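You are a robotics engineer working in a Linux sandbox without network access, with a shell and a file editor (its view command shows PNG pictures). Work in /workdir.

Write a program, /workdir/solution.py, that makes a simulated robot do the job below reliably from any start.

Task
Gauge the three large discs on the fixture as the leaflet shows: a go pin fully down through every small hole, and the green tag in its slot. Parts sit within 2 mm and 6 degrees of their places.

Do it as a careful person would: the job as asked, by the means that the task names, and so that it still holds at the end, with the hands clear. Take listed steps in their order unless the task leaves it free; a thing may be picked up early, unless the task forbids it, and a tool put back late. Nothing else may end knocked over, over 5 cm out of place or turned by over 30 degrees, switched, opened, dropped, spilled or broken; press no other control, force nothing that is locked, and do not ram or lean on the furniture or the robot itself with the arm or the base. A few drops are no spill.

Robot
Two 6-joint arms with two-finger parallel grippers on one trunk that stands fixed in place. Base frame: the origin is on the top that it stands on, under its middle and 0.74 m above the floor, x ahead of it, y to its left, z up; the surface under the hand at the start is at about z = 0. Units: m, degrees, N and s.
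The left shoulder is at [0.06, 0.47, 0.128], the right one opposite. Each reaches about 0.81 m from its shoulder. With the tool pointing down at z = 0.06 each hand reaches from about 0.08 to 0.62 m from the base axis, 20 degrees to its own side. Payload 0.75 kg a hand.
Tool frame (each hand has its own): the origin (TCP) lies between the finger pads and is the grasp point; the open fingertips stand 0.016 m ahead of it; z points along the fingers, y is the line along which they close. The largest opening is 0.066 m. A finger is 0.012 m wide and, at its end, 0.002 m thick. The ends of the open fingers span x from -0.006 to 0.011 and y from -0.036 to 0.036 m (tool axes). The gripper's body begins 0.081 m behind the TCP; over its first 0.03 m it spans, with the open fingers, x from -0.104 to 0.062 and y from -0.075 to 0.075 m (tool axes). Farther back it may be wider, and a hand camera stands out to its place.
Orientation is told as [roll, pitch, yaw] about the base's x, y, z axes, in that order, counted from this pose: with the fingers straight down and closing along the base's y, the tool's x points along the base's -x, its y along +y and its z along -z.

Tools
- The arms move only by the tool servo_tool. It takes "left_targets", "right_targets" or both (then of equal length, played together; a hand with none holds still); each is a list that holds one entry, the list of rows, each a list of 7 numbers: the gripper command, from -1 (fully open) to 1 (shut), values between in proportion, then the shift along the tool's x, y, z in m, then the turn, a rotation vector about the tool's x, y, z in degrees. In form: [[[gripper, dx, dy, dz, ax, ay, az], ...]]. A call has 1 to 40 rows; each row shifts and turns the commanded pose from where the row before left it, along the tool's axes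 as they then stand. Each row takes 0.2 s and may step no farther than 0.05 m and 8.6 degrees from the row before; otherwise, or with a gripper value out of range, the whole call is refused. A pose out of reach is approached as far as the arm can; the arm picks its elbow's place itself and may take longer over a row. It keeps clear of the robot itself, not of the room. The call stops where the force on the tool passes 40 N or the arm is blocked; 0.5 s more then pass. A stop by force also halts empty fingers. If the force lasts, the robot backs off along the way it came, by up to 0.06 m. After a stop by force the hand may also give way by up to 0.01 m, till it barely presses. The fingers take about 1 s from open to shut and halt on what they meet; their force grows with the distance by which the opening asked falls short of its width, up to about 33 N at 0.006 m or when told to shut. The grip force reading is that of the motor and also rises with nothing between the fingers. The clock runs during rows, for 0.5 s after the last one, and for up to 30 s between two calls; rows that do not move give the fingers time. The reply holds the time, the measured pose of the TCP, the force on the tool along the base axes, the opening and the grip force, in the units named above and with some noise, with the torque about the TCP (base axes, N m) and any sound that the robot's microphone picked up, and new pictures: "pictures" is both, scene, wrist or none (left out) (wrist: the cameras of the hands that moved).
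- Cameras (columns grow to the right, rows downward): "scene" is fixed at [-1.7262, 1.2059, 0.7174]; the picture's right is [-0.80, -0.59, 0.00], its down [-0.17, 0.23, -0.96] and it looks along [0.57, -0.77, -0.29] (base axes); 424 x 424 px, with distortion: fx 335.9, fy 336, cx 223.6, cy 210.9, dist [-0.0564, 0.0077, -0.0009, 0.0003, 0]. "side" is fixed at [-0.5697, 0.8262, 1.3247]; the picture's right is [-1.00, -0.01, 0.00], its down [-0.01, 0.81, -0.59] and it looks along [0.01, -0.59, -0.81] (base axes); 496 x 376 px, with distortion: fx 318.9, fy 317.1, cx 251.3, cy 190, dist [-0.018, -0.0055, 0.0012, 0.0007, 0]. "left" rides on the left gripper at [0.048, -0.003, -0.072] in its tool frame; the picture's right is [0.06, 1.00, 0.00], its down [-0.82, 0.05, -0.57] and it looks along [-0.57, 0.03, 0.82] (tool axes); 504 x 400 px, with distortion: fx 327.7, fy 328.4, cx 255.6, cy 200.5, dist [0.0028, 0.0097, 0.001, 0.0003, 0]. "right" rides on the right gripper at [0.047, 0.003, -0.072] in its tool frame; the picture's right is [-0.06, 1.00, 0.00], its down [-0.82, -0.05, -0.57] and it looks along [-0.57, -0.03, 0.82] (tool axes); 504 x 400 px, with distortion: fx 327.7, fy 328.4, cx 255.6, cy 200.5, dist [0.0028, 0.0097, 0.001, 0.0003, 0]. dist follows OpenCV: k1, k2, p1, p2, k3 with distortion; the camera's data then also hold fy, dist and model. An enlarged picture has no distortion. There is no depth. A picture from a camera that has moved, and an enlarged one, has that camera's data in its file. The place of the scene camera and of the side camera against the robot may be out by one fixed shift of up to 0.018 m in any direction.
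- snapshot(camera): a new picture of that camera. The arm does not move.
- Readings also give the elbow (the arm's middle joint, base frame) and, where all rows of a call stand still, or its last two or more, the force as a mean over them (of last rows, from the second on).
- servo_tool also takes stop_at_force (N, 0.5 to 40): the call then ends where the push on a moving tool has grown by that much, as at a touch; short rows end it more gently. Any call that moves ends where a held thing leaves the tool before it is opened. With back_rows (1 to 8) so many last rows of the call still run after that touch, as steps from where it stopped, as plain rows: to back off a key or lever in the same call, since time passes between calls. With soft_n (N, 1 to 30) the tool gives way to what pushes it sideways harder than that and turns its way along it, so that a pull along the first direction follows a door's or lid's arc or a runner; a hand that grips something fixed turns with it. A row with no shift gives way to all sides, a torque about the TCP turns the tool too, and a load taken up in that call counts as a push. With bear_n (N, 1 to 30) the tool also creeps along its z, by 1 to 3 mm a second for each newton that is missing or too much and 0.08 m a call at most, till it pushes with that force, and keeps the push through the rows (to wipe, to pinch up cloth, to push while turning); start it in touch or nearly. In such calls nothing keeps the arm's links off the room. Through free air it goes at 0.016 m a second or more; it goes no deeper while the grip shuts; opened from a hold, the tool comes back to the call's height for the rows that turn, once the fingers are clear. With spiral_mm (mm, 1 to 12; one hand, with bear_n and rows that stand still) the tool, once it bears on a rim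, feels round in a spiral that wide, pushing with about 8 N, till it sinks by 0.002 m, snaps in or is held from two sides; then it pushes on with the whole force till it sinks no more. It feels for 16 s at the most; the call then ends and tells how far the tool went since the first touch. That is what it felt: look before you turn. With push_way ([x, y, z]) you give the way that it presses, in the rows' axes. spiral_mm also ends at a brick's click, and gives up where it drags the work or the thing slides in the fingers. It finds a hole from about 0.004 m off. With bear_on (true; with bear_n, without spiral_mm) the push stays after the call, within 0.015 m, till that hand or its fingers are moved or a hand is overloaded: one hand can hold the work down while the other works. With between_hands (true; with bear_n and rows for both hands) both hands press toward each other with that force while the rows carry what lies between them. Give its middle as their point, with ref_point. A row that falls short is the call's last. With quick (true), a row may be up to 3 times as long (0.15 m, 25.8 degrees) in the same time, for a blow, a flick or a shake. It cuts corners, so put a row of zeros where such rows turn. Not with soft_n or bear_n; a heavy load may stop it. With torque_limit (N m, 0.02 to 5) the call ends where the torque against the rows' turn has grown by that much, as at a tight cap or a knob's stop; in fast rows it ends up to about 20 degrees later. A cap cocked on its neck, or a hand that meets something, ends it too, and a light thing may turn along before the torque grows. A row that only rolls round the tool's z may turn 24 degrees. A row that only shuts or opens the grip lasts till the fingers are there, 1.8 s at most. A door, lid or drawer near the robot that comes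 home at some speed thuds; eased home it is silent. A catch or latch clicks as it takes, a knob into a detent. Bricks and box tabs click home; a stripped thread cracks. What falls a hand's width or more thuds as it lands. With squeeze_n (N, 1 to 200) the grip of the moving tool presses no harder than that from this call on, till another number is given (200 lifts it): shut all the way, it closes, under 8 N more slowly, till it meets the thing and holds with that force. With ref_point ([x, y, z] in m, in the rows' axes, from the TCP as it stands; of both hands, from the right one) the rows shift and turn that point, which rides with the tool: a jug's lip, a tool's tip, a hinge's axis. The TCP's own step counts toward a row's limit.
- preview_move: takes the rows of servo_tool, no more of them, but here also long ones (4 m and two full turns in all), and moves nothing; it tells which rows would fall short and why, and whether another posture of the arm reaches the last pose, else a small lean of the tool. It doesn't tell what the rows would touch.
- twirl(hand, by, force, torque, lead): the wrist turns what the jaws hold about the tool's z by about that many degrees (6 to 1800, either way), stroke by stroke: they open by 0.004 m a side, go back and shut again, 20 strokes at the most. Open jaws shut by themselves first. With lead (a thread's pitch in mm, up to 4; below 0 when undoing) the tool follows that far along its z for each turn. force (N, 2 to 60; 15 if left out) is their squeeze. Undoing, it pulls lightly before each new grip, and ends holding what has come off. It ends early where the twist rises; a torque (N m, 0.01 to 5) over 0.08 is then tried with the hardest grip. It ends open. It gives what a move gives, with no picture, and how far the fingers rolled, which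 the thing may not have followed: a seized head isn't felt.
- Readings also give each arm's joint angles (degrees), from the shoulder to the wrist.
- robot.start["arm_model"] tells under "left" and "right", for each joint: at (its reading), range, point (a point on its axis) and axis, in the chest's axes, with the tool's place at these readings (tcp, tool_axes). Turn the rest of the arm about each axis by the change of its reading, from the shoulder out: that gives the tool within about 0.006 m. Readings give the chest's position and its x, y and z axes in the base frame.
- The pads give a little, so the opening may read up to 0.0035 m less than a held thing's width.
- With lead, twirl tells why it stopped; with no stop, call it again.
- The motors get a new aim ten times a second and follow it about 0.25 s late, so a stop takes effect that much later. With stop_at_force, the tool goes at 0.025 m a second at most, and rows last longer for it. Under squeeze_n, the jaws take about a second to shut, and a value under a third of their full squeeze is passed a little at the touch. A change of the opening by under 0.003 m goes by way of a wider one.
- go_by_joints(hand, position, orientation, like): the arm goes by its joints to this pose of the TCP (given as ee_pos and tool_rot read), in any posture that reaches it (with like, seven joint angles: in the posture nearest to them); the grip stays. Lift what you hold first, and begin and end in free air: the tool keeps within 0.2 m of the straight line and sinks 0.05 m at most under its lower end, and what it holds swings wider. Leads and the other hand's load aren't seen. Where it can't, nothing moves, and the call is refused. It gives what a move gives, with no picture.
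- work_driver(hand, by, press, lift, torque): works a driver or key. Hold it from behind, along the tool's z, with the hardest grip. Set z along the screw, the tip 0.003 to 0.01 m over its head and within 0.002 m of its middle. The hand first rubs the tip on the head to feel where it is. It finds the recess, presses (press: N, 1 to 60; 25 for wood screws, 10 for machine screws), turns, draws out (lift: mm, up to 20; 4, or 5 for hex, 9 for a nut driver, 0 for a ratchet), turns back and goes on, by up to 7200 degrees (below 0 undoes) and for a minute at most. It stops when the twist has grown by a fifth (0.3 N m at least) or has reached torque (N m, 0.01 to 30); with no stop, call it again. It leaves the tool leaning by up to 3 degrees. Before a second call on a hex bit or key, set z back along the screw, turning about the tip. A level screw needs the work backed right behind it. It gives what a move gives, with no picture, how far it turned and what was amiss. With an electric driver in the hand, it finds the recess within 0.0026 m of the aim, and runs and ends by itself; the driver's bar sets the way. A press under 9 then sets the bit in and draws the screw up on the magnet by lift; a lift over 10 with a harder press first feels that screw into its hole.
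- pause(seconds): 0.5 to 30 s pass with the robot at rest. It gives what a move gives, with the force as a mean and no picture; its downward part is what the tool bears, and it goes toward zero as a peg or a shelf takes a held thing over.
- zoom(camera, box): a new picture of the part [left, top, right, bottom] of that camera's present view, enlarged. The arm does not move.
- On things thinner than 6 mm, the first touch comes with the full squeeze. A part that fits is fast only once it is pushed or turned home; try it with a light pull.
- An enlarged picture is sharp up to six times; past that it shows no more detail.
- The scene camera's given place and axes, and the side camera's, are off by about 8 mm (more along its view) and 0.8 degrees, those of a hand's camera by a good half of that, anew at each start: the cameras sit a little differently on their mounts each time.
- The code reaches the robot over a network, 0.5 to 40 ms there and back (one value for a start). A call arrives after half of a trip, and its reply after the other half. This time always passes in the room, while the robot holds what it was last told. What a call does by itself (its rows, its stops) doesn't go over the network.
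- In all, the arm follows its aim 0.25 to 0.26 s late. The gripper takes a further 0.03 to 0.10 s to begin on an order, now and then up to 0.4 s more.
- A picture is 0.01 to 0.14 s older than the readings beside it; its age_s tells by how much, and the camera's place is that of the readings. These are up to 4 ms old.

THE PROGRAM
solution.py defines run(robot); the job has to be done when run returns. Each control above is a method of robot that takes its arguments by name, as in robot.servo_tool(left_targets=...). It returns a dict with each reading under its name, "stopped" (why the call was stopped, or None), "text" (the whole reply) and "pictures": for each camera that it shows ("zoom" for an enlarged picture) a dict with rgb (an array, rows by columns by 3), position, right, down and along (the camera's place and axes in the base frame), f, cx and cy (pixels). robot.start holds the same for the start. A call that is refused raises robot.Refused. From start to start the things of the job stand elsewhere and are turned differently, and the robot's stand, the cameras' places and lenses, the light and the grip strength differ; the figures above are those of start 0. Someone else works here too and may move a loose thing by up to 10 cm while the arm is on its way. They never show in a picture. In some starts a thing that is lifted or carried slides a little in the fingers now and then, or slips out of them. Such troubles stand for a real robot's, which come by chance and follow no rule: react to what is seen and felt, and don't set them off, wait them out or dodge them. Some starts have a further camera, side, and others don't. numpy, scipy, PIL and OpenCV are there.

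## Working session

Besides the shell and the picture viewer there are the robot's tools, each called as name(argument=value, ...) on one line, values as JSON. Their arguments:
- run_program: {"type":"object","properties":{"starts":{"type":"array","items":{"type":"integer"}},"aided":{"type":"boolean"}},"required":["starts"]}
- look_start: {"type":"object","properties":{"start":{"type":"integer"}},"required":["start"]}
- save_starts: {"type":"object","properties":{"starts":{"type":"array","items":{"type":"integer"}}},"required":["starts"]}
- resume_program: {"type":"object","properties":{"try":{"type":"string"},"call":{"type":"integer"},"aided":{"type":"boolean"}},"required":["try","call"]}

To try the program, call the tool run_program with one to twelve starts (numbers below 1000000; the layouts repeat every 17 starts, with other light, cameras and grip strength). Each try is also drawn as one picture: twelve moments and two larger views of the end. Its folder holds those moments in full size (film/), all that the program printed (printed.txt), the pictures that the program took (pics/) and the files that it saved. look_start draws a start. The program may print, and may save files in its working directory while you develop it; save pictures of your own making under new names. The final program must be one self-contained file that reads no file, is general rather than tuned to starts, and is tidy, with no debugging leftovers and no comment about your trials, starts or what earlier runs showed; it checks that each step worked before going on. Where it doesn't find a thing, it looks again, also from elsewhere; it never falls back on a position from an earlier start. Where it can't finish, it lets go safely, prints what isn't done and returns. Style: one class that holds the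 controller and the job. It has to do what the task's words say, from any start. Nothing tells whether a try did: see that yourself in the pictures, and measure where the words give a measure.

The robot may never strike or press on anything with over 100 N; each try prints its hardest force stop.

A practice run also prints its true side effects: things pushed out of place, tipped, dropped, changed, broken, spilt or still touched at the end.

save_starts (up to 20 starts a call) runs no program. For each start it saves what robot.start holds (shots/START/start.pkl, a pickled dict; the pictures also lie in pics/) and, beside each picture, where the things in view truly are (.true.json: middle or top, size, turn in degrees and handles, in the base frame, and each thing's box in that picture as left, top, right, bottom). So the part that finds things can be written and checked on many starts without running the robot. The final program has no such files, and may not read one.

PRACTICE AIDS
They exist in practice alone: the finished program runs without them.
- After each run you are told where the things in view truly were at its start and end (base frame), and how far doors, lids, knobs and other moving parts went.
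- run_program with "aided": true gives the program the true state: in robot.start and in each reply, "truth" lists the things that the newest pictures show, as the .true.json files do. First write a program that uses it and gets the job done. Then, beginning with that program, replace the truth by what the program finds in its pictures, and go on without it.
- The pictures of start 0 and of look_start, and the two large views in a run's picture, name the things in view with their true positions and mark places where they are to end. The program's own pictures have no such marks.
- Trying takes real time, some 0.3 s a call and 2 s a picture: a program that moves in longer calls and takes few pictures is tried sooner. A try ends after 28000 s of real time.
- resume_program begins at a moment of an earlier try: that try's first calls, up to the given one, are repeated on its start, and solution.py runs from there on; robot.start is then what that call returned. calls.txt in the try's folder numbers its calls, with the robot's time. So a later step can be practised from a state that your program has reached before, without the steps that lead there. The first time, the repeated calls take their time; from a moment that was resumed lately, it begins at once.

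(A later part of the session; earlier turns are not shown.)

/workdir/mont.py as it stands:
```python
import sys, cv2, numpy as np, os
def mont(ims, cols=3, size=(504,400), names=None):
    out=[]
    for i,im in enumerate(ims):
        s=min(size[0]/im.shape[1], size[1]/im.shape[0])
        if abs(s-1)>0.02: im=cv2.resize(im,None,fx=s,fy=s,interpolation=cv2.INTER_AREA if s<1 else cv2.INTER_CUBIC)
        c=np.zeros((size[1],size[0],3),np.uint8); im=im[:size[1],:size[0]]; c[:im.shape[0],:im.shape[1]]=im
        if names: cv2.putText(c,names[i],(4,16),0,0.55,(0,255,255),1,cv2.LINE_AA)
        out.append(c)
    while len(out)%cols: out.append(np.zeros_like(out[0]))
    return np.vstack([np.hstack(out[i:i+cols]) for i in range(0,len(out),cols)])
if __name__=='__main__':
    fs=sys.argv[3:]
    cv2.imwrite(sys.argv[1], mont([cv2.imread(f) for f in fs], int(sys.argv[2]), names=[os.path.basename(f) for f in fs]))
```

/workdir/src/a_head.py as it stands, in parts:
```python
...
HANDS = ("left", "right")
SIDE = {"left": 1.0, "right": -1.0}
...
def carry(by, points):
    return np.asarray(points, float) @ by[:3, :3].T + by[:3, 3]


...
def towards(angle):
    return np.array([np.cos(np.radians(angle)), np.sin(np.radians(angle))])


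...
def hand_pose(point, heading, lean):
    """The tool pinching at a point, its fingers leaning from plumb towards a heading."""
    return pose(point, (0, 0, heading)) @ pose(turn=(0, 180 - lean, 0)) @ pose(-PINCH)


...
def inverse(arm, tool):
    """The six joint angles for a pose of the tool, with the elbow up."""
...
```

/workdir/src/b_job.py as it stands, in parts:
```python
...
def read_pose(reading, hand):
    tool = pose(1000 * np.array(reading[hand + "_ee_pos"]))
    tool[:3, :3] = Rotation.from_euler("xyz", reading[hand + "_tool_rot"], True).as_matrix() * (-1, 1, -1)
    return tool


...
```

View /workdir/my/a.png

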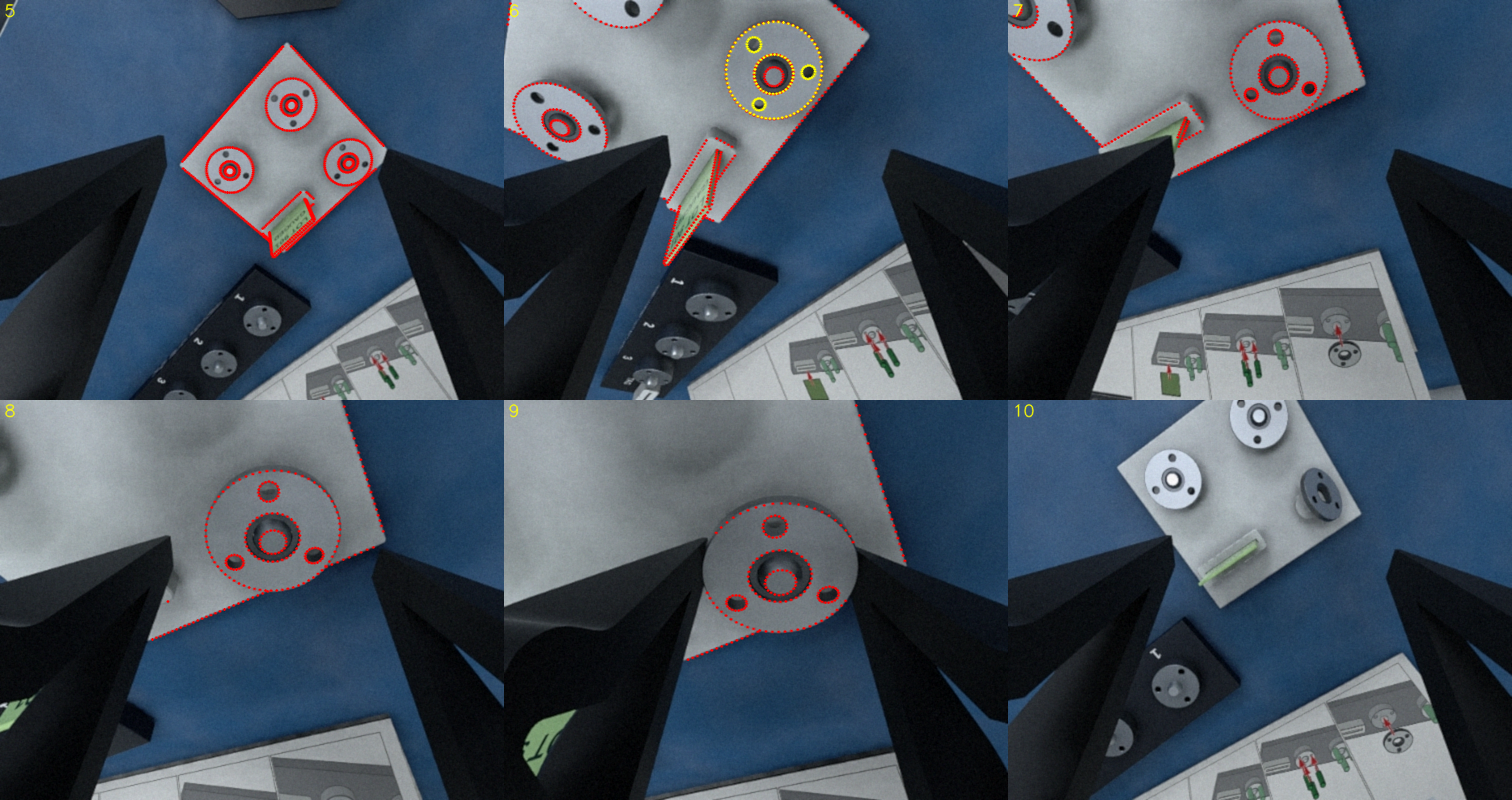

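```bash
cd /workdir && cat > nt.sh <<'EOF'
#!/bin/sh
# nt.sh RUN from to [grep -v pattern]
awk -v a=$2 -v b=$3 '{n=substr($1,2)+0; if (n>=a && n<=b) print}' runs/$1/notes.txt | sed -E "s/ +/ /g; s/\[ /[/g; s/ trim .*//; s/ sd \[[^]]*\]//; s/'(experiment|spied|_|<lambda>|advance|glide|drive)',? ?//g" | grep -vE "${4:-zzzz}" | cut -c1-${W:-200}
EOF
chmod +x nt.sh; ./nt.sh 011_start33 0 45 "see|settle"; grep -n "===== pin 4" runs/011_start33/notes.txt;  grep -n "===== pin 8" runs/011_start33/notes.txt
```

```text
[4 p2] FIND rack
[7 p3] FIND fixture
[9 p4] FIND stand
[11 p5] ===== disc 1 from stand t 16.9
[11 p5] PLAN disc lean 10.0 heading -65.12 q [79.9 -21.59 152.19 2.96 59.1 13.05] strain 0.17
[13 p6] measure disc 1 True 157 [0.64 0.71 0.71 1. ] 1.0 [40.08 40.01 23.31 0.23 -0.23 38.07]
[13 p6] ===== disc 1 from stand t 20.4
[13 p6] PLAN disc lean 10.0 heading -107.76 q [88.54 -21.84 152.61 -3.85 59.06 -16.97] strain 0.17
[20 p8] TEXT ['pick', 'ease', ] left hand out of reach, approached as far as the arm can: row 3 (row 3: the arm would meet the robot's body; short by 0.004 m and 0.0 degrees)
[20 p8] ease (1.0 0.6 13.3 F6)
[21 p8] ease (1.0 0.6 -4.7 F6) (1.1 0.5 -0.2 F-5)
[21 p8] ===== disc 1 from stand t 31.7
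[21 p8] PLAN disc lean 10.0 heading -107.75 q [88.53 -21.72 152.52 -3.85 59.03 -16.97] strain 0.17
[28 p10] TEXT ['pick', 'ease', ] left hand out of reach, approached as far as the arm can: row 3 (row 3: the arm would meet the robot's body; short by 0.004 m and 0.0 degrees)
[28 p10] ease (-0.7 1.1 16.3 F6)
[29 p10] ease (-0.7 1.1 -1.7 F6) (-0.7 0.8 -0.9 F-6)
[29 p10] ===== disc 1 from stand t 41.7
[29 p10] PLAN disc lean 10.0 heading -107.69 q [88.46 -21.73 152.53 -3.85 59.03 -16.97] strain 0.17
[34 p12] TEXT ['pick', 'ease', ] left hand out of reach, approached as far as the arm can: row 3 (row 3: the arm would meet the robot's body; short by 0.003 m and 0.0 degrees)
[34 p12] ease (-0.6 0.5 13.4 F6)
[36 p12] ease (-0.6 0.5 -4.6 F6) (0.5 0.4 -1.2 F-8) (0.7 0.4 1.1 F-6)
[36 p12] ===== disc 1 from stand t 48.8
[36 p12] PLAN disc lean 10.0 heading -107.74 q [88.49 -21.7 152.51 -3.85 59.02 -16.99] strain 0.17
[42 p14] TEXT ['pick', 'ease', ] left hand out of reach, approached as far as the arm can: row 1 (row 1: the arm would meet the robot's body; short by 0.004 m and 0.0 degrees)
[42 p14] ease (1.4 -0.2 12.1 F5) (1.4 -0.1 12.0 F5)
[43 p14] ease (1.4 -0.1 -5.9 F5) (1.4 0.2 -0.5 F-6)
[43 p14] ===== disc 1 from stand t 55.5
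[43 p14] PLAN disc lean 10.0 heading -107.71 q [88.6 -21.7 152.51 -3.83 59.03 -16.87] strain 0.17
161:[194 p52] ===== pin 4 from rack t 231.9
166:[199 p54] ===== pin 4 from rack t 242.4
177:[215 p57] ===== pin 4 from rack t 259.2
188:[231 p60] ===== pin 4 from rack t 273.8
199:[247 p63] ===== pin 4 from rack t 288.4
210:[264 p66] ===== pin 4 from rack t 304.9
221:[280 p69] ===== pin 4 from rack t 319.6
333:[434 p108] ===== pin 8 from rack t 495.6
344:[451 p111] ===== pin 8 from rack t 512.4
349:[455 p113] ===== pin 8 from rack t 516.6
354:[459 p115] ===== pin 8 from rack t 522.9
359:[463 p117] ===== pin 8 from rack t 529.0
364:[467 p119] ===== pin 8 from rack t 534.8
369:[471 p121] ===== pin 8 from rack t 541.0
```

```bash
cd /workdir && ./nt.sh 011_start33 0 20 ; python3 - <<'EOF'
import pickle
from types import SimpleNamespace
for s in (21,33,23):
    D=pickle.load(open(f'runs/011_start{s}/log.pkl','rb')); d=D['log'][0]
    print({k:d[k] for k in d if 'chest' in k}, [j['point'] for j in d['arm_model']['left']['joints'][:2]] if 'joints' in d['arm_model']['left'] else d['arm_model']['left'])
EOF
```

```text
[4 p2] FIND rack
[6 p3] see right rack 473 0.84 innov [-7.72 -4.75 -4.72 -1.15 2.21 -0.36] at [82.33 -268.36 62.38]
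[7 p3] FIND fixture
[9 p4] see left fixture 659 0.95 innov [-3.04 10.39 -2.68 2.86 0.92 0.29] at [111.24 -16.01 5.06]
[9 p4] FIND stand
[11 p5] see left stand 459 0.86 innov [-1.22 6.66 -0.35 1.68 0.33 0.45] at [54.61 281.76 24.88]
[11 p5] ===== disc 1 from stand t 16.9
[11 p5] PLAN disc lean 10.0 heading -65.12 q [79.9 -21.59 152.19 2.96 59.1 13.05] strain 0.17
[13 p6] see left stand 548 0.93 innov [-1.33 -2.81 0.57 0.22 0.09 -0.05] at [55.97 284.14 24.17]
[13 p6] measure disc 1 True 157 [0.64 0.71 0.71 1. ] 1.0 [40.08 40.01 23.31 0.23 -0.23 38.07]
[13 p6] ===== disc 1 from stand t 20.4
[13 p6] PLAN disc lean 10.0 heading -107.76 q [88.54 -21.84 152.61 -3.85 59.06 -16.97] strain 0.17
[15 p7] see left stand 613 0.87 innov [-0.27 -0.56 0.22 0.28 0.12 0.18] at [56.27 284.76 24.08]
[18 p7] settle True 2 from [2.95 0.02 0.84] to [0.84 -0.83 -0.54] [0.16 -0.08 -0.18]
[19 p8] see left stand 461 0.9 innov [0.48 0.04 0.68 0.06 -0.14 -0.01] at [56.02 283.59 24.18]
[19 p8] settle True 0 from [1.1 -0.23 -1.11] to [1.1 -0.23 -1.11] [0.05 0.01 -0.16]
[20 p8] TEXT ['pick', 'ease', ] left hand out of reach, approached as far as the arm can: row 3 (row 3: the arm would meet the robot's body; short by 0.004 m and 0.0 degrees)
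[20 p8] ease (1.0 0.6 13.3 F6)
{'chest position': [0.0002, -0.0001, 0.128], 'chest axes': [[1.0, 0.0, 0.0], [0.0, 1.0, 0.0], [0.0, 0.0, 1.0]]} {'at': [52.74, 20.11, 0.0, 64.91, 0.03, 96.0, 52.38], 'range': [[-175.0, 175.0], [-104.0, 70.0], [0.0, 0.0], [2.0, 178.0], [-175.0, 175.0], [-105.0, 126.0], [-175.0, 175.0]], 'point': [[0.06, 0.47, -0.048], [0.06, 0.47, 0.0], [0.06, 0.47, 0.0], [0.1563, 0.3434, 0.2613], [0.2769, 0.1848, 0.2787], [0.3372, 0.1056, 0.2874], [0.3361, 0.107, 0.1826]], 'axis': [[0.0, 0.0, -1.0], [0.7959, 0.6054, 0.0], [0.0, 0.0, 0.0], [0.7959, 0.6054, 0.0], [-0.6031, 0.7929, -0.0869], [0.7959, 0.6054, -0.0005], [0.0111, -0.0138, 0.9998]], 'slides': [False, False, False, False, False, False, False], 'tcp': [0.3351, 0.1083, 0.0876], 'tool_axes': [[-0.9999, 0.0055, 0.0104], [0.0056, 0.9999, 0.0138], [-0.0103, 0.0138, -0.9999]]}
{'chest position': [0.0, -0.0001, 0.1281], 'chest axes': [[1.0, 0.0004, 0.0], [-0.0004, 1.0, 0.0], [0.0, 0.0, 1.0]]} {'at': [-0.17, -2.76, 0.0, 81.74, 0.09, 101.78, -0.16], 'range': [[-175.0, 175.0], [-104.0, 70.0], [0.0, 0.0], [2.0, 178.0], [-175.0, 175.0], [-105.0, 126.0], [-175.0, 175.0]], 'point': [[0.06, 0.47, -0.048], [0.06, 0.47, 0.0], [0.06, 0.47, 0.0], [0.105, 0.4701, 0.3026], [0.3014, 0.4707, 0.3408], [0.3995, 0.471, 0.3599], [0.3981, 0.4708, 0.2552]], 'axis': [[0.0, 0.0, -1.0], [-0.003, 1.0, 0.0], [0.0, 0.0, 0.0], [-0.003, 1.0, 0.0], [-0.9815, -0.0029, -0.1912], [-0.0027, 1.0, -0.0016], [0.0133, 0.0016, 0.9999]], 'slides': [False, False, False, False, False, False, False], 'tcp': [0.3969, 0.4707, 0.1602], 'tool_axes': [[-0.9999, -0.0007, 0.0125], [-0.0007, 1.0, -0.0016], [-0.0125, -0.0016, -0.9999]]}
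{'chest position': [-0.0, 0.0001, 0.1279], 'chest axes': [[1.0, 0.0, 0.0], [0.0, 1.0, 0.0], [0.0, 0.0, 1.0]]} {'at': [0.13, -3.96, 0.0, 97.65, -0.1, 87.14, 0.15], 'range': [[-175.0, 175.0], [-104.0, 70.0], [0.0, 0.0], [2.0, 178.0], [-175.0, 175.0], [-105.0, 126.0], [-175.0, 175.0]], 'point': [[0.06, 0.47, -0.048], [0.06, 0.47, 0.0], [0.06, 0.47, 0.0], [0.0987, 0.4699, 0.3034], [0.2983, 0.4694, 0.2906], [0.3981, 0.4692, 0.2841], [0.3965, 0.4694, 0.1794]], 'axis': [[0.0, 0.0, -1.0], [0.0023, 1.0, 0.0], [0.0, 0.0, 0.0], [0.0023, 1.0, 0.0], [-0.9979, 0.0023, 0.0643], [0.0024, 1.0, 0.0017], [0.0145, -0.0018, 0.9999]], 'slides': [False, False, False, False, False, False, False], 'tcp': [0.3952, 0.4696, 0.0844], 'tool_axes': [[-0.9999, -0.001, 0.0137], [-0.001, 1.0, 0.0018], [-0.0137, 0.0018, -0.9999]]}
```

```bash
cd /workdir && ./nt.sh 011_start33 194 231; ./nt.sh 011_start33 434 459
```

```text
[194 p52] see left fixture 717 0.93 innov [0.08 -0. 0.48 -0.03 -0.33 -0.01] at [98.3 -11.77 -0.31]
[194 p52] measure disc 2 True 292 [0.93 0.68 0.68 0.64] 0.93 [0.04 0.06 0.39 -0.06 0.23 119.97]
[194 p52] ===== pin 4 from rack t 231.9
[195 p52] PLAN pin lean 30.0 heading -16.73 q [101.94 -11.33 146.22 -29.27 63.81 136.15] strain 0.04
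[197 p53] TRACK FAILED rack 33 1.0
[197 p53] FIND rack
[199 p54] see right rack 322 0.62 innov [1.56 0.19 -0.16 0.04 -0.36 0.01] at [80.62 -274.36 -26.6 ]
[199 p54] ===== pin 4 from rack t 242.4
[199 p54] PLAN pin lean 30.0 heading -6.6 q [118.86 -13.63 148.45 -26.45 66.13 140.81] strain 0.08
[201 p55] see right rack 238 0.7 innov [0.71 0.3 0.11 -0.13 0.21 -0.11] at [80.99 -274.61 -26.74]
[202 p55] settle True 0 from [1.22 -1.78 0.01] to [1.22 -1.78 0.01] [0.01 0.04 -0.1 ]
[203 p56] see right rack 248 0.68 innov [0.2 -0.21 0.18 -0.01 -0.14 -0.03] at [81.15 -274.4 -26.78]
[203 p56] settle True 0 from [1.08 -1.98 -0.26] to [1.08 -1.98 -0.26] [-0.02 -0.07 -0.06]
[207 p56] ease (0.6 -0.9 23.6 F3) (0.4 0.1 16.4 F4) (0.1 -0.5 8.5 F5) (0.3 0.2 0.1 F4)
[208 p56] fingers 0 0.0 25.9
[209 p57] see right rack 142 0.83 innov [0.16 0.12 0.68 0.18 -0.27 0.03] at [80.89 -274.34 -26.69]
[210 p57] fingers 26.0 25.8 0.0
[215 p57] ease (0.7 -0.3 -33.5 F2) (1.2 -0.9 -27.3 F-6) (0.2 0.0 -19.5 F-6) (-0.6 -0.4 -10.8 F-6) (-1.0 -0.3 -3.3 F-5) (-0.8 0.2 1.4 F-6)
[215 p57] ===== pin 4 from rack t 259.2
[215 p57] PLAN pin lean 30.0 heading -6.69 q [118.77 -13.62 148.44 -26.45 66.13 140.81] strain 0.08
[217 p58] see right rack 246 0.72 innov [-0.11 0.12 -0.18 -0.21 0.23 -0.04] at [80.79 -274.31 -26.83]
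[218 p58] settle True 0 from [-0.16 -1.24 -0.48] to [-0.16 -1.24 -0.48] [-0.2 0.06 0.01]
[219 p59] see right rack 246 0.66 innov [0.55 -0.17 0.32 -0.01 -0.28 0.04] at [81.15 -274.13 -26.82]
[219 p59] settle True 0 from [-0.54 -1.37 -1.04] to [-0.54 -1.37 -1.04] [-0.22 -0.14 -0.02]
[223 p59] ease (0.0 -0.6 23.2 F4) (0.3 -0.8 15.8 F4) (0.7 0.2 8.3 F4) (0.8 -0.4 0.3 F3)
[224 p59] fingers 0 0.0 26.0
[225 p60] see right rack 143 0.83 innov [-0.28 0.04 0.41 0.14 -0.3 -0.12] at [80.86 -274.16 -26.86]
[226 p60] fingers 26.0 25.8 0.1
[231 p60] ease (2.4 -0.9 -32.9 F2) (1.2 -0.1 -26.9 F-6) (0.1 0.3 -18.8 F-5) (-0.5 -0.6 -10.5 F-6) (-0.8 -0.5 -3.3 F-6) (-0.8 -0.2 1.3 F-5)
[231 p60] ===== pin 4 from rack t 273.8
[231 p60] PLAN pin lean 30.0 heading -6.86 q [118.72 -13.52 148.35 -26.4 66.16 140.9 ] strain 0.08
[434 p108] see right fixture 598 0.82 innov [0.49 -0.1 -0.18 -0.26 -0.2 0.02] at [100.95 -11.26 -0.33]
[434 p108] measure pin 7 True 46 [0.96 0.79 0.81 0.56] 0.96 [-0.21 -0.02 0.25 0.39 -0.14 60. ]
[434 p108] ===== pin 8 from rack t 495.6
[434 p108] PLAN pin lean 15.0 heading 73.0 q [82.64 -21.59 150.05 -4.15 36.81 12.64] strain 0.08
[436 p109] see right rack 112 0.7 innov [-0.66 -0.14 -0.15 -0.1 0.62 0.04] at [81.35 -275.16 63.04]
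[437 p109] settle True 0 from [-1.24 -0.35 0.57] to [-1.24 -0.35 0.57] [-0.1 0.04 0.25]
[438 p110] see right rack 119 0.66 innov [1.35 -0.18 -0.39 -0.06 -0.6 0.16] at [81.7 -273.81 63.19]
[438 p110] settle True 0 from [-1.51 -1.7 0.58] to [-1.51 -1.7 0.58] [0.22 -0.01 0.1 ]
[443 p110] ease (-0.7 -0.4 25.2 F4) (-0.5 -0.3 16.9 F4) (0.2 0.2 8.8 F4) (0.2 -0.5 1.0 F4) (0.9 0.3 -1.0 F4)
[444 p110] fingers 0 0.0 25.8
[445 p111] see right rack 102 0.85 innov [0.09 0.14 0.36 0.11 0.11 -0.08] at [81.84 -273.93 63.14]
[446 p111] fingers 26.0 25.8 0.1
[451 p111] ease (0.1 0.0 -34.7 F2) (0.0 0.4 -27.2 F-6) (0.3 0.8 -19.3 F-6) (0.3 0.2 -11.3 F-6) (-0.2 0.1 -3.1 F-6) (-0.0 0.7 0.7 F-5)
[451 p111] ===== pin 8 from rack t 512.4
[451 p111] PLAN pin lean 15.0 heading 63.14 q [85.33 -20.9 149.52 -9.17 37.81 28.77] strain 0.07
[453 p112] TRACK FAILED rack 111 0.66
[453 p112] FIND rack
[455 p113] see right rack 311 0.75 innov [1.32 1.25 -0.94 0.31 -0.27 0.08] at [82.65 -274.97 63.29]
[455 p113] ===== pin 8 from rack t 516.6
[455 p113] PLAN pin lean 15.0 heading -266.71 q [76.64 -21.38 149.89 7.03 37.3 -21.72] strain 0.08
[457 p114] TRACK FAILED rack 101 0.64
[457 p114] FIND rack
[459 p115] see right rack 320 0.77 innov [1.13 0.94 -0.63 0.23 -0.24 0.06] at [82.83 -275.32 63.35]
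[459 p115] ===== pin 8 from rack t 522.9
[459 p115] PLAN pin lean 15.0 heading -266.65 q [76.56 -21.44 149.94 7.08 37.33 -21.9 ] strain 0.08
```

```bash
cd /workdir && cat > t9.py <<'EOF'
import pickle,re,numpy as np
from scipy.optimize import least_squares
exec(open('src/a_head.py').read()); np.set_printoptions(suppress=True,linewidth=200,precision=1)
P=pickle.load(open('runs/010_start4/prev.pkl','rb')); T=[];K=[]
for (z,lean,ask),t in P.items():
    k=int(re.search(r"row (\d+)",t).group(1)); d=265-5*(k-2)-2.5
    tool=hand_pose((d,0,z),ask,lean); q=inverse(SimpleNamespace(name='right',shoulder=np.array([0,0,128.])),tool)
    if q[2]>160.5: print('elbow',z,lean,ask,d,q); continue
    T.append(tool);K.append((z,lean,ask,d))
def gap(p,tool):
    B=[(p[0],0,p[1]),(p[2],p[3],p[4]),(p[2],-p[9],p[4]),(p[5],p[6],p[7]),(p[5],-p[6],p[7])]
    o=carry(tool,B)-(0,0,128+p[10]); o[:,2]=np.maximum(o[:,2],0); return norm(o,axis=1).min()-p[8]
p0=np.array([45,-90,30,75,-90,-90,30,-90,90,75,25.])
print(np.array([gap(p0,t) for t in T]))
r=least_squares(lambda p:np.r_[[gap(p,t) for t in T],(p-p0)*0.05],p0); print(r.x, r.fun[:-11])
EOF
python3 t9.py; ./nt.sh 011_start23 0 700 "see|settle True|PLAN|fingers" | grep -nE "=====|FAIL|TEXT|STOP|False|SLID" | cut -c1-150
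```

```text
elbow 30 10 0 137.5 [  0.  -40.6 162.7   0.   47.9   0. ]
elbow 30 10 20 147.5 [ -5.7 -36.6 161.    5.9  46.8 -29.4]
elbow 30 20 0 162.5 [  0.  -42.1 165.4   0.   36.8   0. ]
elbow 30 20 20 157.5 [-14.2 -41.4 165.1  17.1  40.8 -45.6]
elbow 30 20 40 167.5 [-21.  -32.7 161.1  25.3  44.4 -78.2]
elbow 41 10 0 127.5 [  0.  -46.2 162.4   0.   53.7   0. ]
elbow 41 20 0 142.5 [  0.  -52.1 166.1   0.   46.    0. ]
elbow 41 20 20 152.5 [-15.  -45.5 164.1  15.8  45.9 -44.5]
elbow 41 30 0 177.5 [  0.  -48.2 168.2   0.   29.9   0. ]
elbow 41 30 20 177.5 [-23.  -43.  166.6  33.3  38.4 -66.2]
elbow 41 30 40 172.5 [ -34.6  -34.2  162.9   39.1   49.8 -100.1]
elbow 41 30 -40 182.5 [ 32.  -31.7 161.6 -40.1  47.6  99. ]
elbow 41 40 0 207.5 [  0.  -42.2 171.1   0.   11.1   0. ]
elbow 41 40 20 207.5 [-28.2 -34.8 168.3  61.5  33.1 -97.6]
elbow 41 40 40 182.5 [ -46.   -27.7  164.8   52.7   53.8 -122.6]
elbow 41 40 -40 187.5 [ 44.3 -26.7 164.2 -53.6  52.6 122.1]
[ 16.1  21.5  23.8   7.   -2.6  -2.5  18.2  -0.6   2.7  14.5  10.5  -2.6  -3.1   3.3  31.4  -5.6  -5.    8.6   2.2  -5.1  -0.   11.7  25.4  -9.   -9.1  -4.5   5.9  21.6  21.   -4.9  -6.    9.3  32.1
  19.4  -2.   16.1  16.5  19.6   2.6  -7.4  -2.5  18.2  -4.5  28.   -2.6  23.   -2.3   4.5   6.2  -7.3  -8.   -1.6  27.1  -9.7  14.8  -8.   27.1 -10.    3.7  -6.7 -14.9  -5.    7.1  21.3 -13.4   2.2
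  -9.9  17.3  -0.5  -9.1 -14.5   1.2  17.3  16.5  -9.7  -4.4  -8.2  12.1 -18.5 -10.9   4.9  28.   20.   -1.2  -8.9   0.6  10.5  -4.9  14.1  36.6  23.2   6.4   6.   13.5  -2.1  19.2  38.6  30.   25.8
  11.7  20.2]
[ -9.6 -27.2  -1.2  31.4 -55.6 -15.   21.5 -38.4 134.5  29.4  25. ] [  1.4   1.4   7.9   3.6  -0.1  -5.9  -1.7   8.7   0.9   0.5   3.1   1.1   1.   -5.2   3.5   4.8  -0.1  -0.7   3.2   3.9   3.   -3.6   4.5   0.9  -1.5   7.4   5.8  -1.1   4.8   2.5   6.6   4.4   2.2
   4.5  -0.3   1.4  -3.4   3.1  -1.2  -5.   -5.9  -1.7   3.7  13.5   1.7   5.1  -4.   -9.2  -1.7  -3.8  -3.9 -10.2  -1.5  -0.2   8.9  -2.    0.2  -5.   -5.6  -6.6  -6.   -2.   -8.6  -0.5  -4.1   4.1
  -5.   -4.3  -6.9  -1.5  -2.6   0.8  -6.   -0.2  -2.4   4.5  -7.3  -5.2  -5.6   1.6  -0.5  -2.7   4.5  -0.3   5.5  -3.5  -5.5   6.8   3.9   1.2   4.5  -2.9  -3.9  -5.4   7.8   4.2   5.4   4.8   4.4
  -3.5  -5. ]
4:[11 p5] ===== disc 1 from stand t 17.3
6:[13 p6] ===== disc 1 from stand t 22.5
9:[26 p9] ===== disc 1 from left t 37.0
15:[42 p15] ===== pin 1 from rack t 51.8
18:[57 p18] ===== pin 1 from right t 73.6
20:[60 p20] TRACK FAILED fixture 105 0.28
22:[64 p22] ===== pin 1 from right t 82.0
28:[87 p27] ===== pin 2 from rack t 108.5
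31:[100 p30] ===== pin 2 from right t 122.2
37:[122 p35] ===== pin 3 from rack t 148.8
40:[136 p38] ===== pin 3 from right t 165.7
46:[158 p43] ===== disc 2 from stand t 191.4
48:[161 p44] ===== disc 2 from stand t 198.6
51:[173 p47] ===== disc 2 from left t 210.8
53:[176 p49] TRACK FAILED fixture 80 0.21
55:[178 p50] ===== disc 2 from left t 216.8
61:[197 p56] ===== pin 4 from rack t 235.6
64:[211 p59] ===== pin 4 from right t 252.6
65:[214 p61] held pin SLID 51 0.81 0.81 moved [-1.04 -0.48 1.41 0.02 -0.12 0.32] foot [10.78 0.11 42.37] axis [-15.18 -0.42 -55.25] w 10.4
66:[214 p61] TRACK FAILED fixture 101 0.26
68:[218 p63] ===== pin 4 from right t 260.4
74:[239 p68] ===== pin 5 from rack t 283.8
77:[252 p71] ===== pin 5 from right t 296.7
83:[271 p76] ===== pin 6 from rack t 318.1
86:[284 p79] ===== pin 6 from right t 332.8
92:[303 p84] ===== disc 3 from stand t 352.1
94:[306 p85] ===== disc 3 from stand t 359.1
97:[318 p88] ===== disc 3 from left t 371.8
99:[321 p90] TRACK FAILED fixture 53 0.31
101:[325 p92] ===== disc 3 from left t 379.9
107:[345 p98] ===== pin 7 from rack t 401.8
110:[359 p101] ===== pin 7 from right t 419.1
112:[362 p103] TRACK FAILED fixture 70 0.16
114:[364 p104] ===== pin 7 from right t 423.6
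116:[375 p106] settle False 8 from [6.12 -1.39 15.1 ] to [-1.21 -0.83 -1.94] [-0.36 0.09 0.08]
120:[382 p108] ===== pin 7 from right t 450.9
122:[388 p112] held pin SLID 49 0.71 0.71 moved [-5.74 -0.47 2.8 0.12 1.06 0.02] foot [6.49 -0.07 43.37] axis [-16.46 0.02 -54.88] w 10.4
125:[393 p112] ===== pin 7 from right t 463.0
126:[396 p114] held pin SLID 44 0.8 0.8 moved [4.11 -0.01 -5.43 -0.27 -5.43 0.12] foot [7.23 0.09 38.17] axis [-11.2 -0.27 -56.19] w 10.4
130:[403 p116] ===== pin 7 from right t 473.4
135:[413 p120] ===== pin 7 from right t 484.2
137:[424 p122] settle False 8 from [0.41 3.11 16.13] to [0.24 -4.3 -7.33] [-1.2 0.18 -0.05]
141:[432 p124] ===== pin 8 from rack t 512.1
144:[445 p127] ===== pin 8 from right t 525.8
146:[448 p129] TRACK FAILED fixture 227 0.46
148:[450 p130] ===== pin 8 from right t 531.2
154:[470 p135] ===== pin 9 from rack t 552.7
157:[483 p138] ===== pin 9 from right t 565.5
163:[503 p143] ===== tag 1 from stand t 587.0
166:[517 p146] ===== tag 1 from left t 603.0
168:[520 p148] TRACK FAILED fixture 61 0.35
170:[524 p150] ===== tag 1 from left t 611.4
176:[548 p155] ===== tag 1 from fixture t 640.4
179:[561 p158] ===== tag 1 from left t 652.8
181:[572 p160] settle False 8 from [0.3 3.2 17.82] to [-0.58 1.56 -1.27] [0.31 0.17 0.02]
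185:[577 p162] ===== tag 1 from left t 675.8
187:[588 p164] settle False 8 from [-1.94 7.76 5.38] to [-0.48 2.15 -3.29] [0.73 0.02 -0.29]
191:[595 p166] ===== tag 1 from left t 702.1
192:[598 p168] held tag SLID 118 0.89 0.89 moved [-3.15 0.05 5.74 0.28 -0.05 1.18] foot [1.73 -0.37 52.6 ] axis [-24.34 0.5 -51.87] w 1.2
193:[607 p170] held tag SLID 128 0.98 0.98 moved [5.73 -0.13 3.59 -1.02 -10.39 -0.46] foot [-0.57 0.33 55.33] axis [-14.58 -0.31 -55.41] w 1.2
194:[615 p170] settle False 8 from [0.13 -3.01 -0.94] to [-0.12 1.15 -0.53] [0.39 -0.11 -0.13]
```

```bash
cd /workdir && ./nt.sh 011_start23 57 70; ./nt.sh 011_start23 359 396;  ./nt.sh 011_start23 517 577; python3 show.py 011_start23 4 0.9 19 48 102 105 107 108 109 110 153 154 155 161
```

```text
[57 p18] ease (-0.2 0.3 -6.4 F-7) (-1.4 -0.4 0.6 F-8)
[57 p18] ===== pin 1 from right t 73.6
[60 p20] held pin 67 0.78 0.77 moved [-0.11 0.29 0.39 0.06 -1.03 -0.07] foot [16.62 -0.33 41.77] axis [-22.88 0.48 -52.53] w 10.4
[60 p20] TRACK FAILED fixture 105 0.28
[60 p20] FIND fixture
[64 p22] see right fixture 470 0.97 innov [1.07 -0.68 0.42 -0.21 -0.34 -0.02] at [149.81 -4.51 -0.17]
[64 p22] ===== pin 1 from right t 82.0
[67 p24] held pin 82 0.95 0.95 moved [-0.09 0.37 0.22 -0.04 -0.97 -0.01] foot [16.68 -0.18 41.59] axis [-22.94 0.36 -52.51] w 10.4
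[67 p24] see right fixture 320 0.86 innov [-0.84 -2.67 -1.73 0.21 -0.24 -0.15] at [148.79 -5.15 0.44]
[359 p101] ease (-0.4 0.5 -6.1 F-7) (-0.7 0.7 1.0 F-6)
[359 p101] ===== pin 7 from right t 419.1
[362 p103] held pin 58 0.94 0.92 moved [-0.04 -0.53 0.25 0.03 -1.34 0.01] foot [10.82 -0.09 41.2 ] axis [-14.15 -0.07 -55.52] w 10.4
[362 p103] TRACK FAILED fixture 70 0.16
[362 p103] FIND fixture
[364 p104] see right fixture 260 0.59 innov [0.66 7.09 -2.88 2.09 -0.11 0.2 ] at [157.21 -27.11 -179.86]
[364 p104] ===== pin 7 from right t 423.6
[367 p106] held pin 48 0.8 0.81 moved [0.17 -0.38 -0.01 0.05 -1.68 -0. ] foot [10.83 0.05 40.99] axis [-13.82 -0.05 -55.61] w 10.4
[367 p106] see right fixture 278 0.6 innov [0.19 -6.73 1.19 -0.53 0.43 -0.27] at [151.92 -27.04 -179.07]
[375 p106] settle False 8 from [6.12 -1.39 15.1 ] to [-1.21 -0.83 -1.94] [-0.36 0.09 0.08]
[377 p108] held pin 26 0.38 0.46 moved [0.17 -0.38 -0.01 0.05 -1.68 -0. ] foot [10.83 0.05 40.99] axis [-13.82 -0.05 -55.61] w 10.4
[377 p108] see right fixture 199 0.67 innov [0.34 -1.33 0.12 -0.19 -0.39 -0.12] at [151.22 -26.73 -179.05]
[379 p108] settle True 2 from [0.03 -1.27 -1.12] to [-0.66 -0. -0.23] [-0.18 0.07 -0.12]
[381 p108] ease (-0.9 0.1 21.8 F3) (0.0 -0.7 14.5 F6) (0.9 1.9 14.3 F18)
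[382 p108] ease (0.7 2.0 -9.7 F18) (-0.0 6.4 2.7 F-6)
[382 p108] ===== pin 7 from right t 450.9
[385 p110] held pin 38 0.55 0.46 moved [-1.49 -0.54 -1.04 -0.25 3.58 0.13] foot [12.17 0.08 39.07] axis [-18.86 -0.38 -54.11] w 10.4
[385 p110] see right fixture 246 0.65 innov [0.88 -0.32 -0.27 0.21 -0.01 -0.2 ] at [150.37 -26.29 -178.98]
[386 p110] settle True 1 from [-1.62 -3.52 18.54] to [-0.08 -0.55 -0.62] [-0.11 0.08 -0.08]
[388 p112] held pin SLID 49 0.71 0.71 moved [-5.74 -0.47 2.8 0.12 1.06 0.02] foot [6.49 -0.07 43.37] axis [-16.46 0.02 -54.88] w 10.4
[388 p112] see right fixture 236 0.64 innov [0.16 -0.38 -0.52 0.14 -0.05 -0.17] at [150.12 -26.1 -178.93]
[390 p112] settle True 2 from [0.38 5.95 -1.4 ] to [0.1 -0.26 -0.02] [-0.06 0.27 -0.27]
[392 p112] ease (-0.0 -0.2 22.0 F4) (0.2 0.5 15.6 F3) (0.4 3.3 13.7 F11)
[393 p112] ease (0.3 3.3 -10.4 F11) (-0.0 4.4 -0.9 F-6)
[393 p112] ===== pin 7 from right t 463.0
[396 p114] held pin SLID 44 0.8 0.8 moved [4.11 -0.01 -5.43 -0.27 -5.43 0.12] foot [7.23 0.09 38.17] axis [-11.2 -0.27 -56.19] w 10.4
[396 p114] see right fixture 245 0.62 innov [0.34 -0.31 -0.05 0.14 -0.09 -0.07] at [149.88 -25.95 -178.91]
[517 p146] ease (-0.2 -0.5 -4.9 F-8) (0.6 -0.8 1.9 F-5)
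[517 p146] ===== tag 1 from left t 603.0
[520 p148] held tag 119 0.92 0.88 moved [0.03 -0.04 0.06 -0.03 0.29 0.16] foot [-0.34 0.26 46.19] axis [-15.37 -0.2 -55.2 ] w 1.2
[520 p148] TRACK FAILED fixture 61 0.35
[520 p148] FIND fixture
[524 p150] see left fixture 293 0.84 innov [3.7 -0.91 1.4 -0.25 -1.09 -0.04] at [173.45 -12.12 0.38]
[524 p150] ===== tag 1 from left t 611.4
[527 p152] held tag 119 0.94 0.95 moved [0.07 -0.05 0.08 -0.18 0.19 -0. ] foot [-0.36 0.36 46.21] axis [-15.27 -0.29 -55.23] w 1.2
[527 p152] see left fixture 149 1.0 innov [-1.14 1.53 0.33 -0.06 -0.4 -0.12] at [172.88 -11.53 0.21]
[531 p152] settle True 4 from [0.55 0.16 18.09] to [0.7 0.3 0.08] [-0.06 0.08 -0.29]
[533 p154] held tag 117 0.89 0.89 moved [-0.28 -0.12 0.23 0.63 0.67 0.4 ] foot [-0.4 -0.27 46.38] axis [-15.74 0.38 -55.1 ] w 1.2
[533 p154] see left fixture 119 1.0 innov [-1.11 -0.09 0.07 -0.1 0.08 0.04] at [173.04 -10.99 0.27]
[536 p154] settle True 3 from [0.02 -0.73 1.16] to [-0.35 -0.45 -0.91] [-0.18 -0.06 0.05]
[539 p154] ease (-0.4 -0.3 17.1 F3) (-0.6 0.8 11.0 F4) (-0.6 0.7 3.2 F3) (-0.2 0.9 0.5 F7)
[540 p154] fingers 16.0 16.2 0.1
[545 p154] ease (-0.1 0.2 -28.0 F-1) (-0.7 -1.6 -21.9 F-4) (-1.2 0.1 -19.5 F-6) (-1.3 0.5 -14.0 F-6) (-0.2 -0.5 -5.3 F-6) (-0.3 -0.8 0.8 F-5)
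[547 p154] fingers 66.0 65.5 0.1
[548 p155] see left fixture 163 0.78 innov [-1.36 0.37 0.53 -0.17 0.6 -0.16] at [172.86 -10.21 0.25]
[548 p155] measure tag 1 True 75 [0.68 0.78 0.7 0.77] 0.77 [-0.54 0.35 11.93 -1.14 1.16 -0.87]
[548 p155] ===== tag 1 from fixture t 640.4
[548 p155] PLAN tag lean 25.0 heading -90.64 q [75.3 34.4 72.01 10.23 48.96 -20.11] strain 0.01
[550 p156] see left fixture 113 0.81 innov [0.22 0.14 0.4 0.22 -0.09 0.38] at [171.94 -10.19 0.67]
[551 p156] settle True 0 from [-0.7 0.42 -3.15] to [-0.7 0.42 -3.15] [0.45 -0.25 -0.24]
[552 p157] see left fixture 136 0.74 innov [-0.02 -0.25 -0.02 -0.22 0.27 -0.18] at [172.76 -10.06 0.41]
[552 p157] settle True 0 from [-1.03 0.43 -3.12] to [-1.03 0.43 -3.12] [0.64 -0.36 0.01]
[557 p157] ease (-0.7 0.7 29.6 F4) (-0.8 0.1 21.9 F4) (-0.7 -0.3 14.0 F4) (-0.3 0.2 6.7 F4) (0.3 0.8 -1.5 F4)
[558 p157] fingers 0 1.2 33.2
[559 p158] see left fixture 123 0.69 innov [0.09 -0.59 -0.01 -0.19 -0.69 0.61] at [172.92 -10.68 0.83]
[561 p158] ease (-0.5 -1.3 -8.3 F-7) (-0.5 -1.1 -0.2 F-7)
[561 p158] ===== tag 1 from left t 652.8
[564 p160] held tag 110 0.77 0.78 moved [0.43 -0.13 0.07 0.36 1.9 1.84] foot [6.64 -0.55 46.83] axis [-26.09 0.26 -51.01] w 1.2
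[564 p160] see left fixture 160 1.0 innov [0.13 0.6 -0.21 0.05 0.09 -0.57] at [173.06 -10.72 0.65]
[572 p160] settle False 8 from [0.3 3.2 17.82] to [-0.58 1.56 -1.27] [0.31 0.17 0.02]
[574 p162] held tag 113 0.82 0.84 moved [0.07 0.39 -0.01 0. -1.96 1.44] foot [3.65 0.16 46.92] axis [-22.59 0.16 -52.66] w 1.2
[574 p162] see left fixture 166 1.0 innov [-0.08 -0.17 0.17 0.02 0.08 -0.12] at [173.12 -10.61 0.63]
[575 p162] settle True 1 from [0.03 -1.24 0.88] to [-0.38 -0.47 0.7 ] [-0.19 0.03 0.09]
[576 p162] ease (-0.4 -0.5 18.7 F8) (0.1 1.4 16.6 F14)
[577 p162] ease (0.0 1.4 -3.4 F14) (0.1 -6.1 10.8 F-5)
[577 p162] ===== tag 1 from left t 675.8
```

View /workdir/my/a.png

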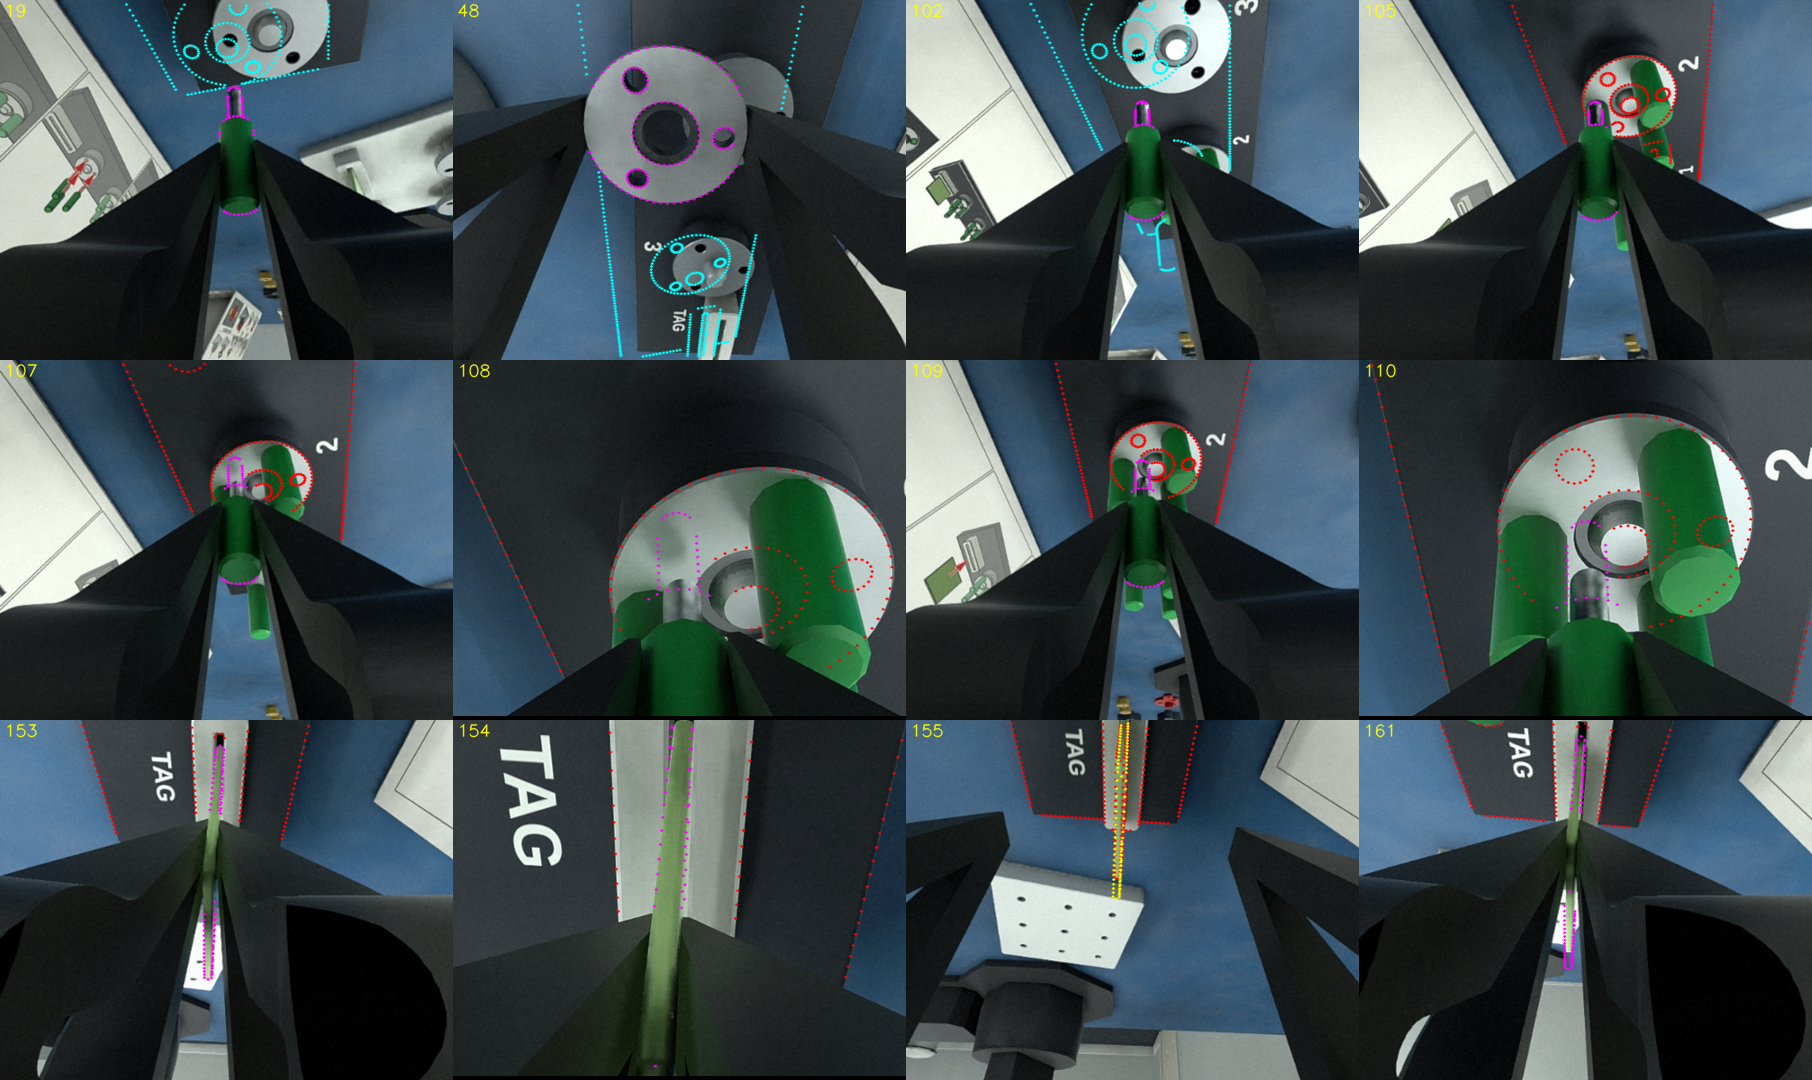

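```bash
cd /workdir && cat > t10.py <<'EOF'
import pickle,numpy as np
exec(open('src/a_head.py').read()+open('src/b_job.py').read()); np.set_printoptions(suppress=True,linewidth=200,precision=2)
for s in (33,23):
  L=pickle.load(open(f'runs/011_start{s}/log.pkl','rb'))['log']; L=[d for d in L[1:] if d['call'][0]=='servo_tool']
  for h in HANDS:
    arm=SimpleNamespace(name=h,shoulder=np.array([60,SIDE[h]*470,128.])); R=[];U=[];Dn=[]
    def st(d):
        T=read_pose(d,h); q=inverse(arm,T); lag=inverse(arm,d['aims'][h])-q; r=T[:3,3]-np.array([arm.shoulder,1000*np.array(d[h+'_elbow'])])
        ax=np.r_[towards(-SIDE[h]*q[0]+90),0]; F=np.array(d[h+'_force']); M=1000*np.array(d[h+'_ft_torque'])
        return T,lag,-(np.cross(r,F)+M)@ax/4200,-np.cross(r,(0,0,1))@ax/4200,F
    for a,b in zip(L,L[1:]):
        if h+'_targets' in b['call'][1] and 'ease' in b['stack'] and 'out of reach' not in a['text']:
            Ta,la,ta,lev,Fa=st(a); Tb,lb,tb,_,Fb=st(b)
            if Tb[2,3]>Ta[2,3]+2:
                U.append(np.r_[lev*4200,tb,lb[1:3],lb[4]])
                if Fa[2]>-3: R.append(np.r_[Fa[2],(la[1:3]+(-6.5-Fa[2])*lev-lb[1:3]),(la[1:3]-6.5*lev-ta-lb[1:3]),la[1:3]-ta-lb[1:3]])
            elif Tb[2,3]<Ta[2,3]-6: Dn.append(np.r_[lev*4200,tb,lb[1:3],lb[4]])
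    R=np.array(R); print(s,h,len(R),R.mean(0),R.std(0)); print(R[R[:,0]>9][:4])
    for n,X in (('up',np.array(U)),('down',np.array(Dn))):
        for lo,hi in ((100,250),(250,350),(350,480),(480,700)):
            m=(X[:,0]>lo)&(X[:,0]<hi)
            if m.any(): print('   ',n,m.sum(),X[m].mean(0),X[m].std(0)[2:])
EOF
python3 t10.py
```

```text
33 left 6 [4.5  0.25 0.05 0.3  0.21 0.87 0.65] [2.7  0.23 0.13 0.25 0.27 0.48 0.31]
[]
    up 9 [185.92 245.86  -0.24  -0.27  -0.78  -0.91   0.52] [0.07 0.09 0.26 0.11 0.1 ]
    up 2 [460.05 269.63  -0.63  -0.31  -2.04  -0.62   0.06] [0.03 0.   0.04 0.03 0.01]
    up 7 [573.74 336.88  -0.67  -0.32  -2.29  -0.63   0.13] [0.06 0.04 0.17 0.26 0.22]
    down 10 [209.33 285.26   0.17   0.27  -0.17   0.01  -0.03] [0.04 0.04 0.13 0.1  0.19]
    down 1 [460.27 275.93   0.29   0.28  -0.37   0.09  -0.11] [0. 0. 0. 0. 0.]
    down 3 [571.4  338.22   0.59   0.51  -0.19  -0.17   0.18] [0.08 0.03 0.05 0.04 0.07]
33 right 18 [2.89 0.36 0.09 0.37 0.11 0.8  0.49] [1.14 0.24 0.22 0.23 0.24 0.35 0.2 ]
[]
    up 47 [171.15 207.28  -0.18  -0.17  -0.84  -0.72   0.17] [0.06 0.1  0.27 0.12 0.22]
    up 4 [433.48 315.82  -0.51  -0.27  -1.57  -0.45  -0.02] [0.04 0.08 0.07 0.04 0.06]
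    up 20 [544.02 347.3   -0.67  -0.26  -1.85  -0.6    0.08] [0.08 0.07 0.17 0.23 0.25]
    down 52 [176.98 231.86   0.13   0.22   0.08   0.06  -0.17] [0.04 0.06 0.2  0.18 0.21]
    down 3 [433.53 319.64   0.59   0.48   0.03   0.15  -0.01] [0.21 0.13 0.08 0.07 0.06]
    down 14 [548.47 350.99   0.51   0.4   -0.04   0.14  -0.02] [0.12 0.13 0.11 0.13 0.16]
23 left 12 [6.59 0.12 0.01 0.15 0.03 0.79 0.46] [4.02 0.34 0.31 0.36 0.29 0.48 0.25]
[[14.4  -0.59 -0.28 -0.54 -0.16  0.35  0.39]
 [11.1  -0.35 -0.16 -0.4  -0.47  0.49  0.08]
 [11.3   0.22 -0.38  0.36 -0.15  1.25  0.37]]
    up 8 [176.46 220.25  -0.21  -0.26  -0.65  -1.     0.4 ] [0.07 0.06 0.19 0.14 0.16]
    up 4 [410.45 226.41  -0.49  -0.19  -1.65  -0.71   0.24] [0.1  0.1  0.32 0.22 0.27]
    up 12 [568.08 332.07  -0.68  -0.34  -2.04  -0.78   0.08] [0.11 0.12 0.19 0.23 0.17]
    down 11 [181.5  252.46   0.13   0.24   0.1   -0.04  -0.19] [0.03 0.04 0.18 0.11 0.07]
    down 2 [412.24 234.24   0.42   0.48  -0.11   0.14  -0.05] [0.04 0.04 0.01 0.19 0.08]
    down 6 [568.03 345.92   0.5    0.43  -0.1   -0.17   0.02] [0.06 0.07 0.14 0.29 0.19]
23 right 17 [ 7.82  0.12 -0.07  0.15 -0.09  0.66  0.34] [5.77 0.26 0.22 0.24 0.21 0.3  0.18]
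[[17.5  -0.2  -0.37 -0.11 -0.26  0.65  0.24]
 [11.1   0.06 -0.26  0.13 -0.15  0.89  0.36]
 [18.9  -0.26 -0.11 -0.2  -0.09  0.57  0.4 ]
 [16.2  -0.27 -0.33 -0.17 -0.18  0.59  0.34]]
    up 18 [196.98 248.71  -0.27  -0.32  -0.31  -0.52   0.28] [0.08 0.12 0.22 0.14 0.2 ]
    up 8 [419.51 311.96  -0.59  -0.38  -1.19  -0.35  -0.19] [0.06 0.03 0.05 0.08 0.05]
    up 28 [533.13 340.88  -0.7   -0.38  -1.58  -0.41  -0.05] [0.09 0.1  0.16 0.2  0.15]
    down 36 [196.87 264.64   0.17   0.28   0.45   0.35  -0.22] [0.05 0.06 0.19 0.12 0.19]
    down 6 [419.84 316.16   0.53   0.47   0.31   0.54  -0.44] [0.25 0.17 0.08 0.04 0.1 ]
    down 14 [531.84 344.45   0.56   0.48   0.24   0.5   -0.26] [0.21 0.2  0.08 0.22 0.14]
```

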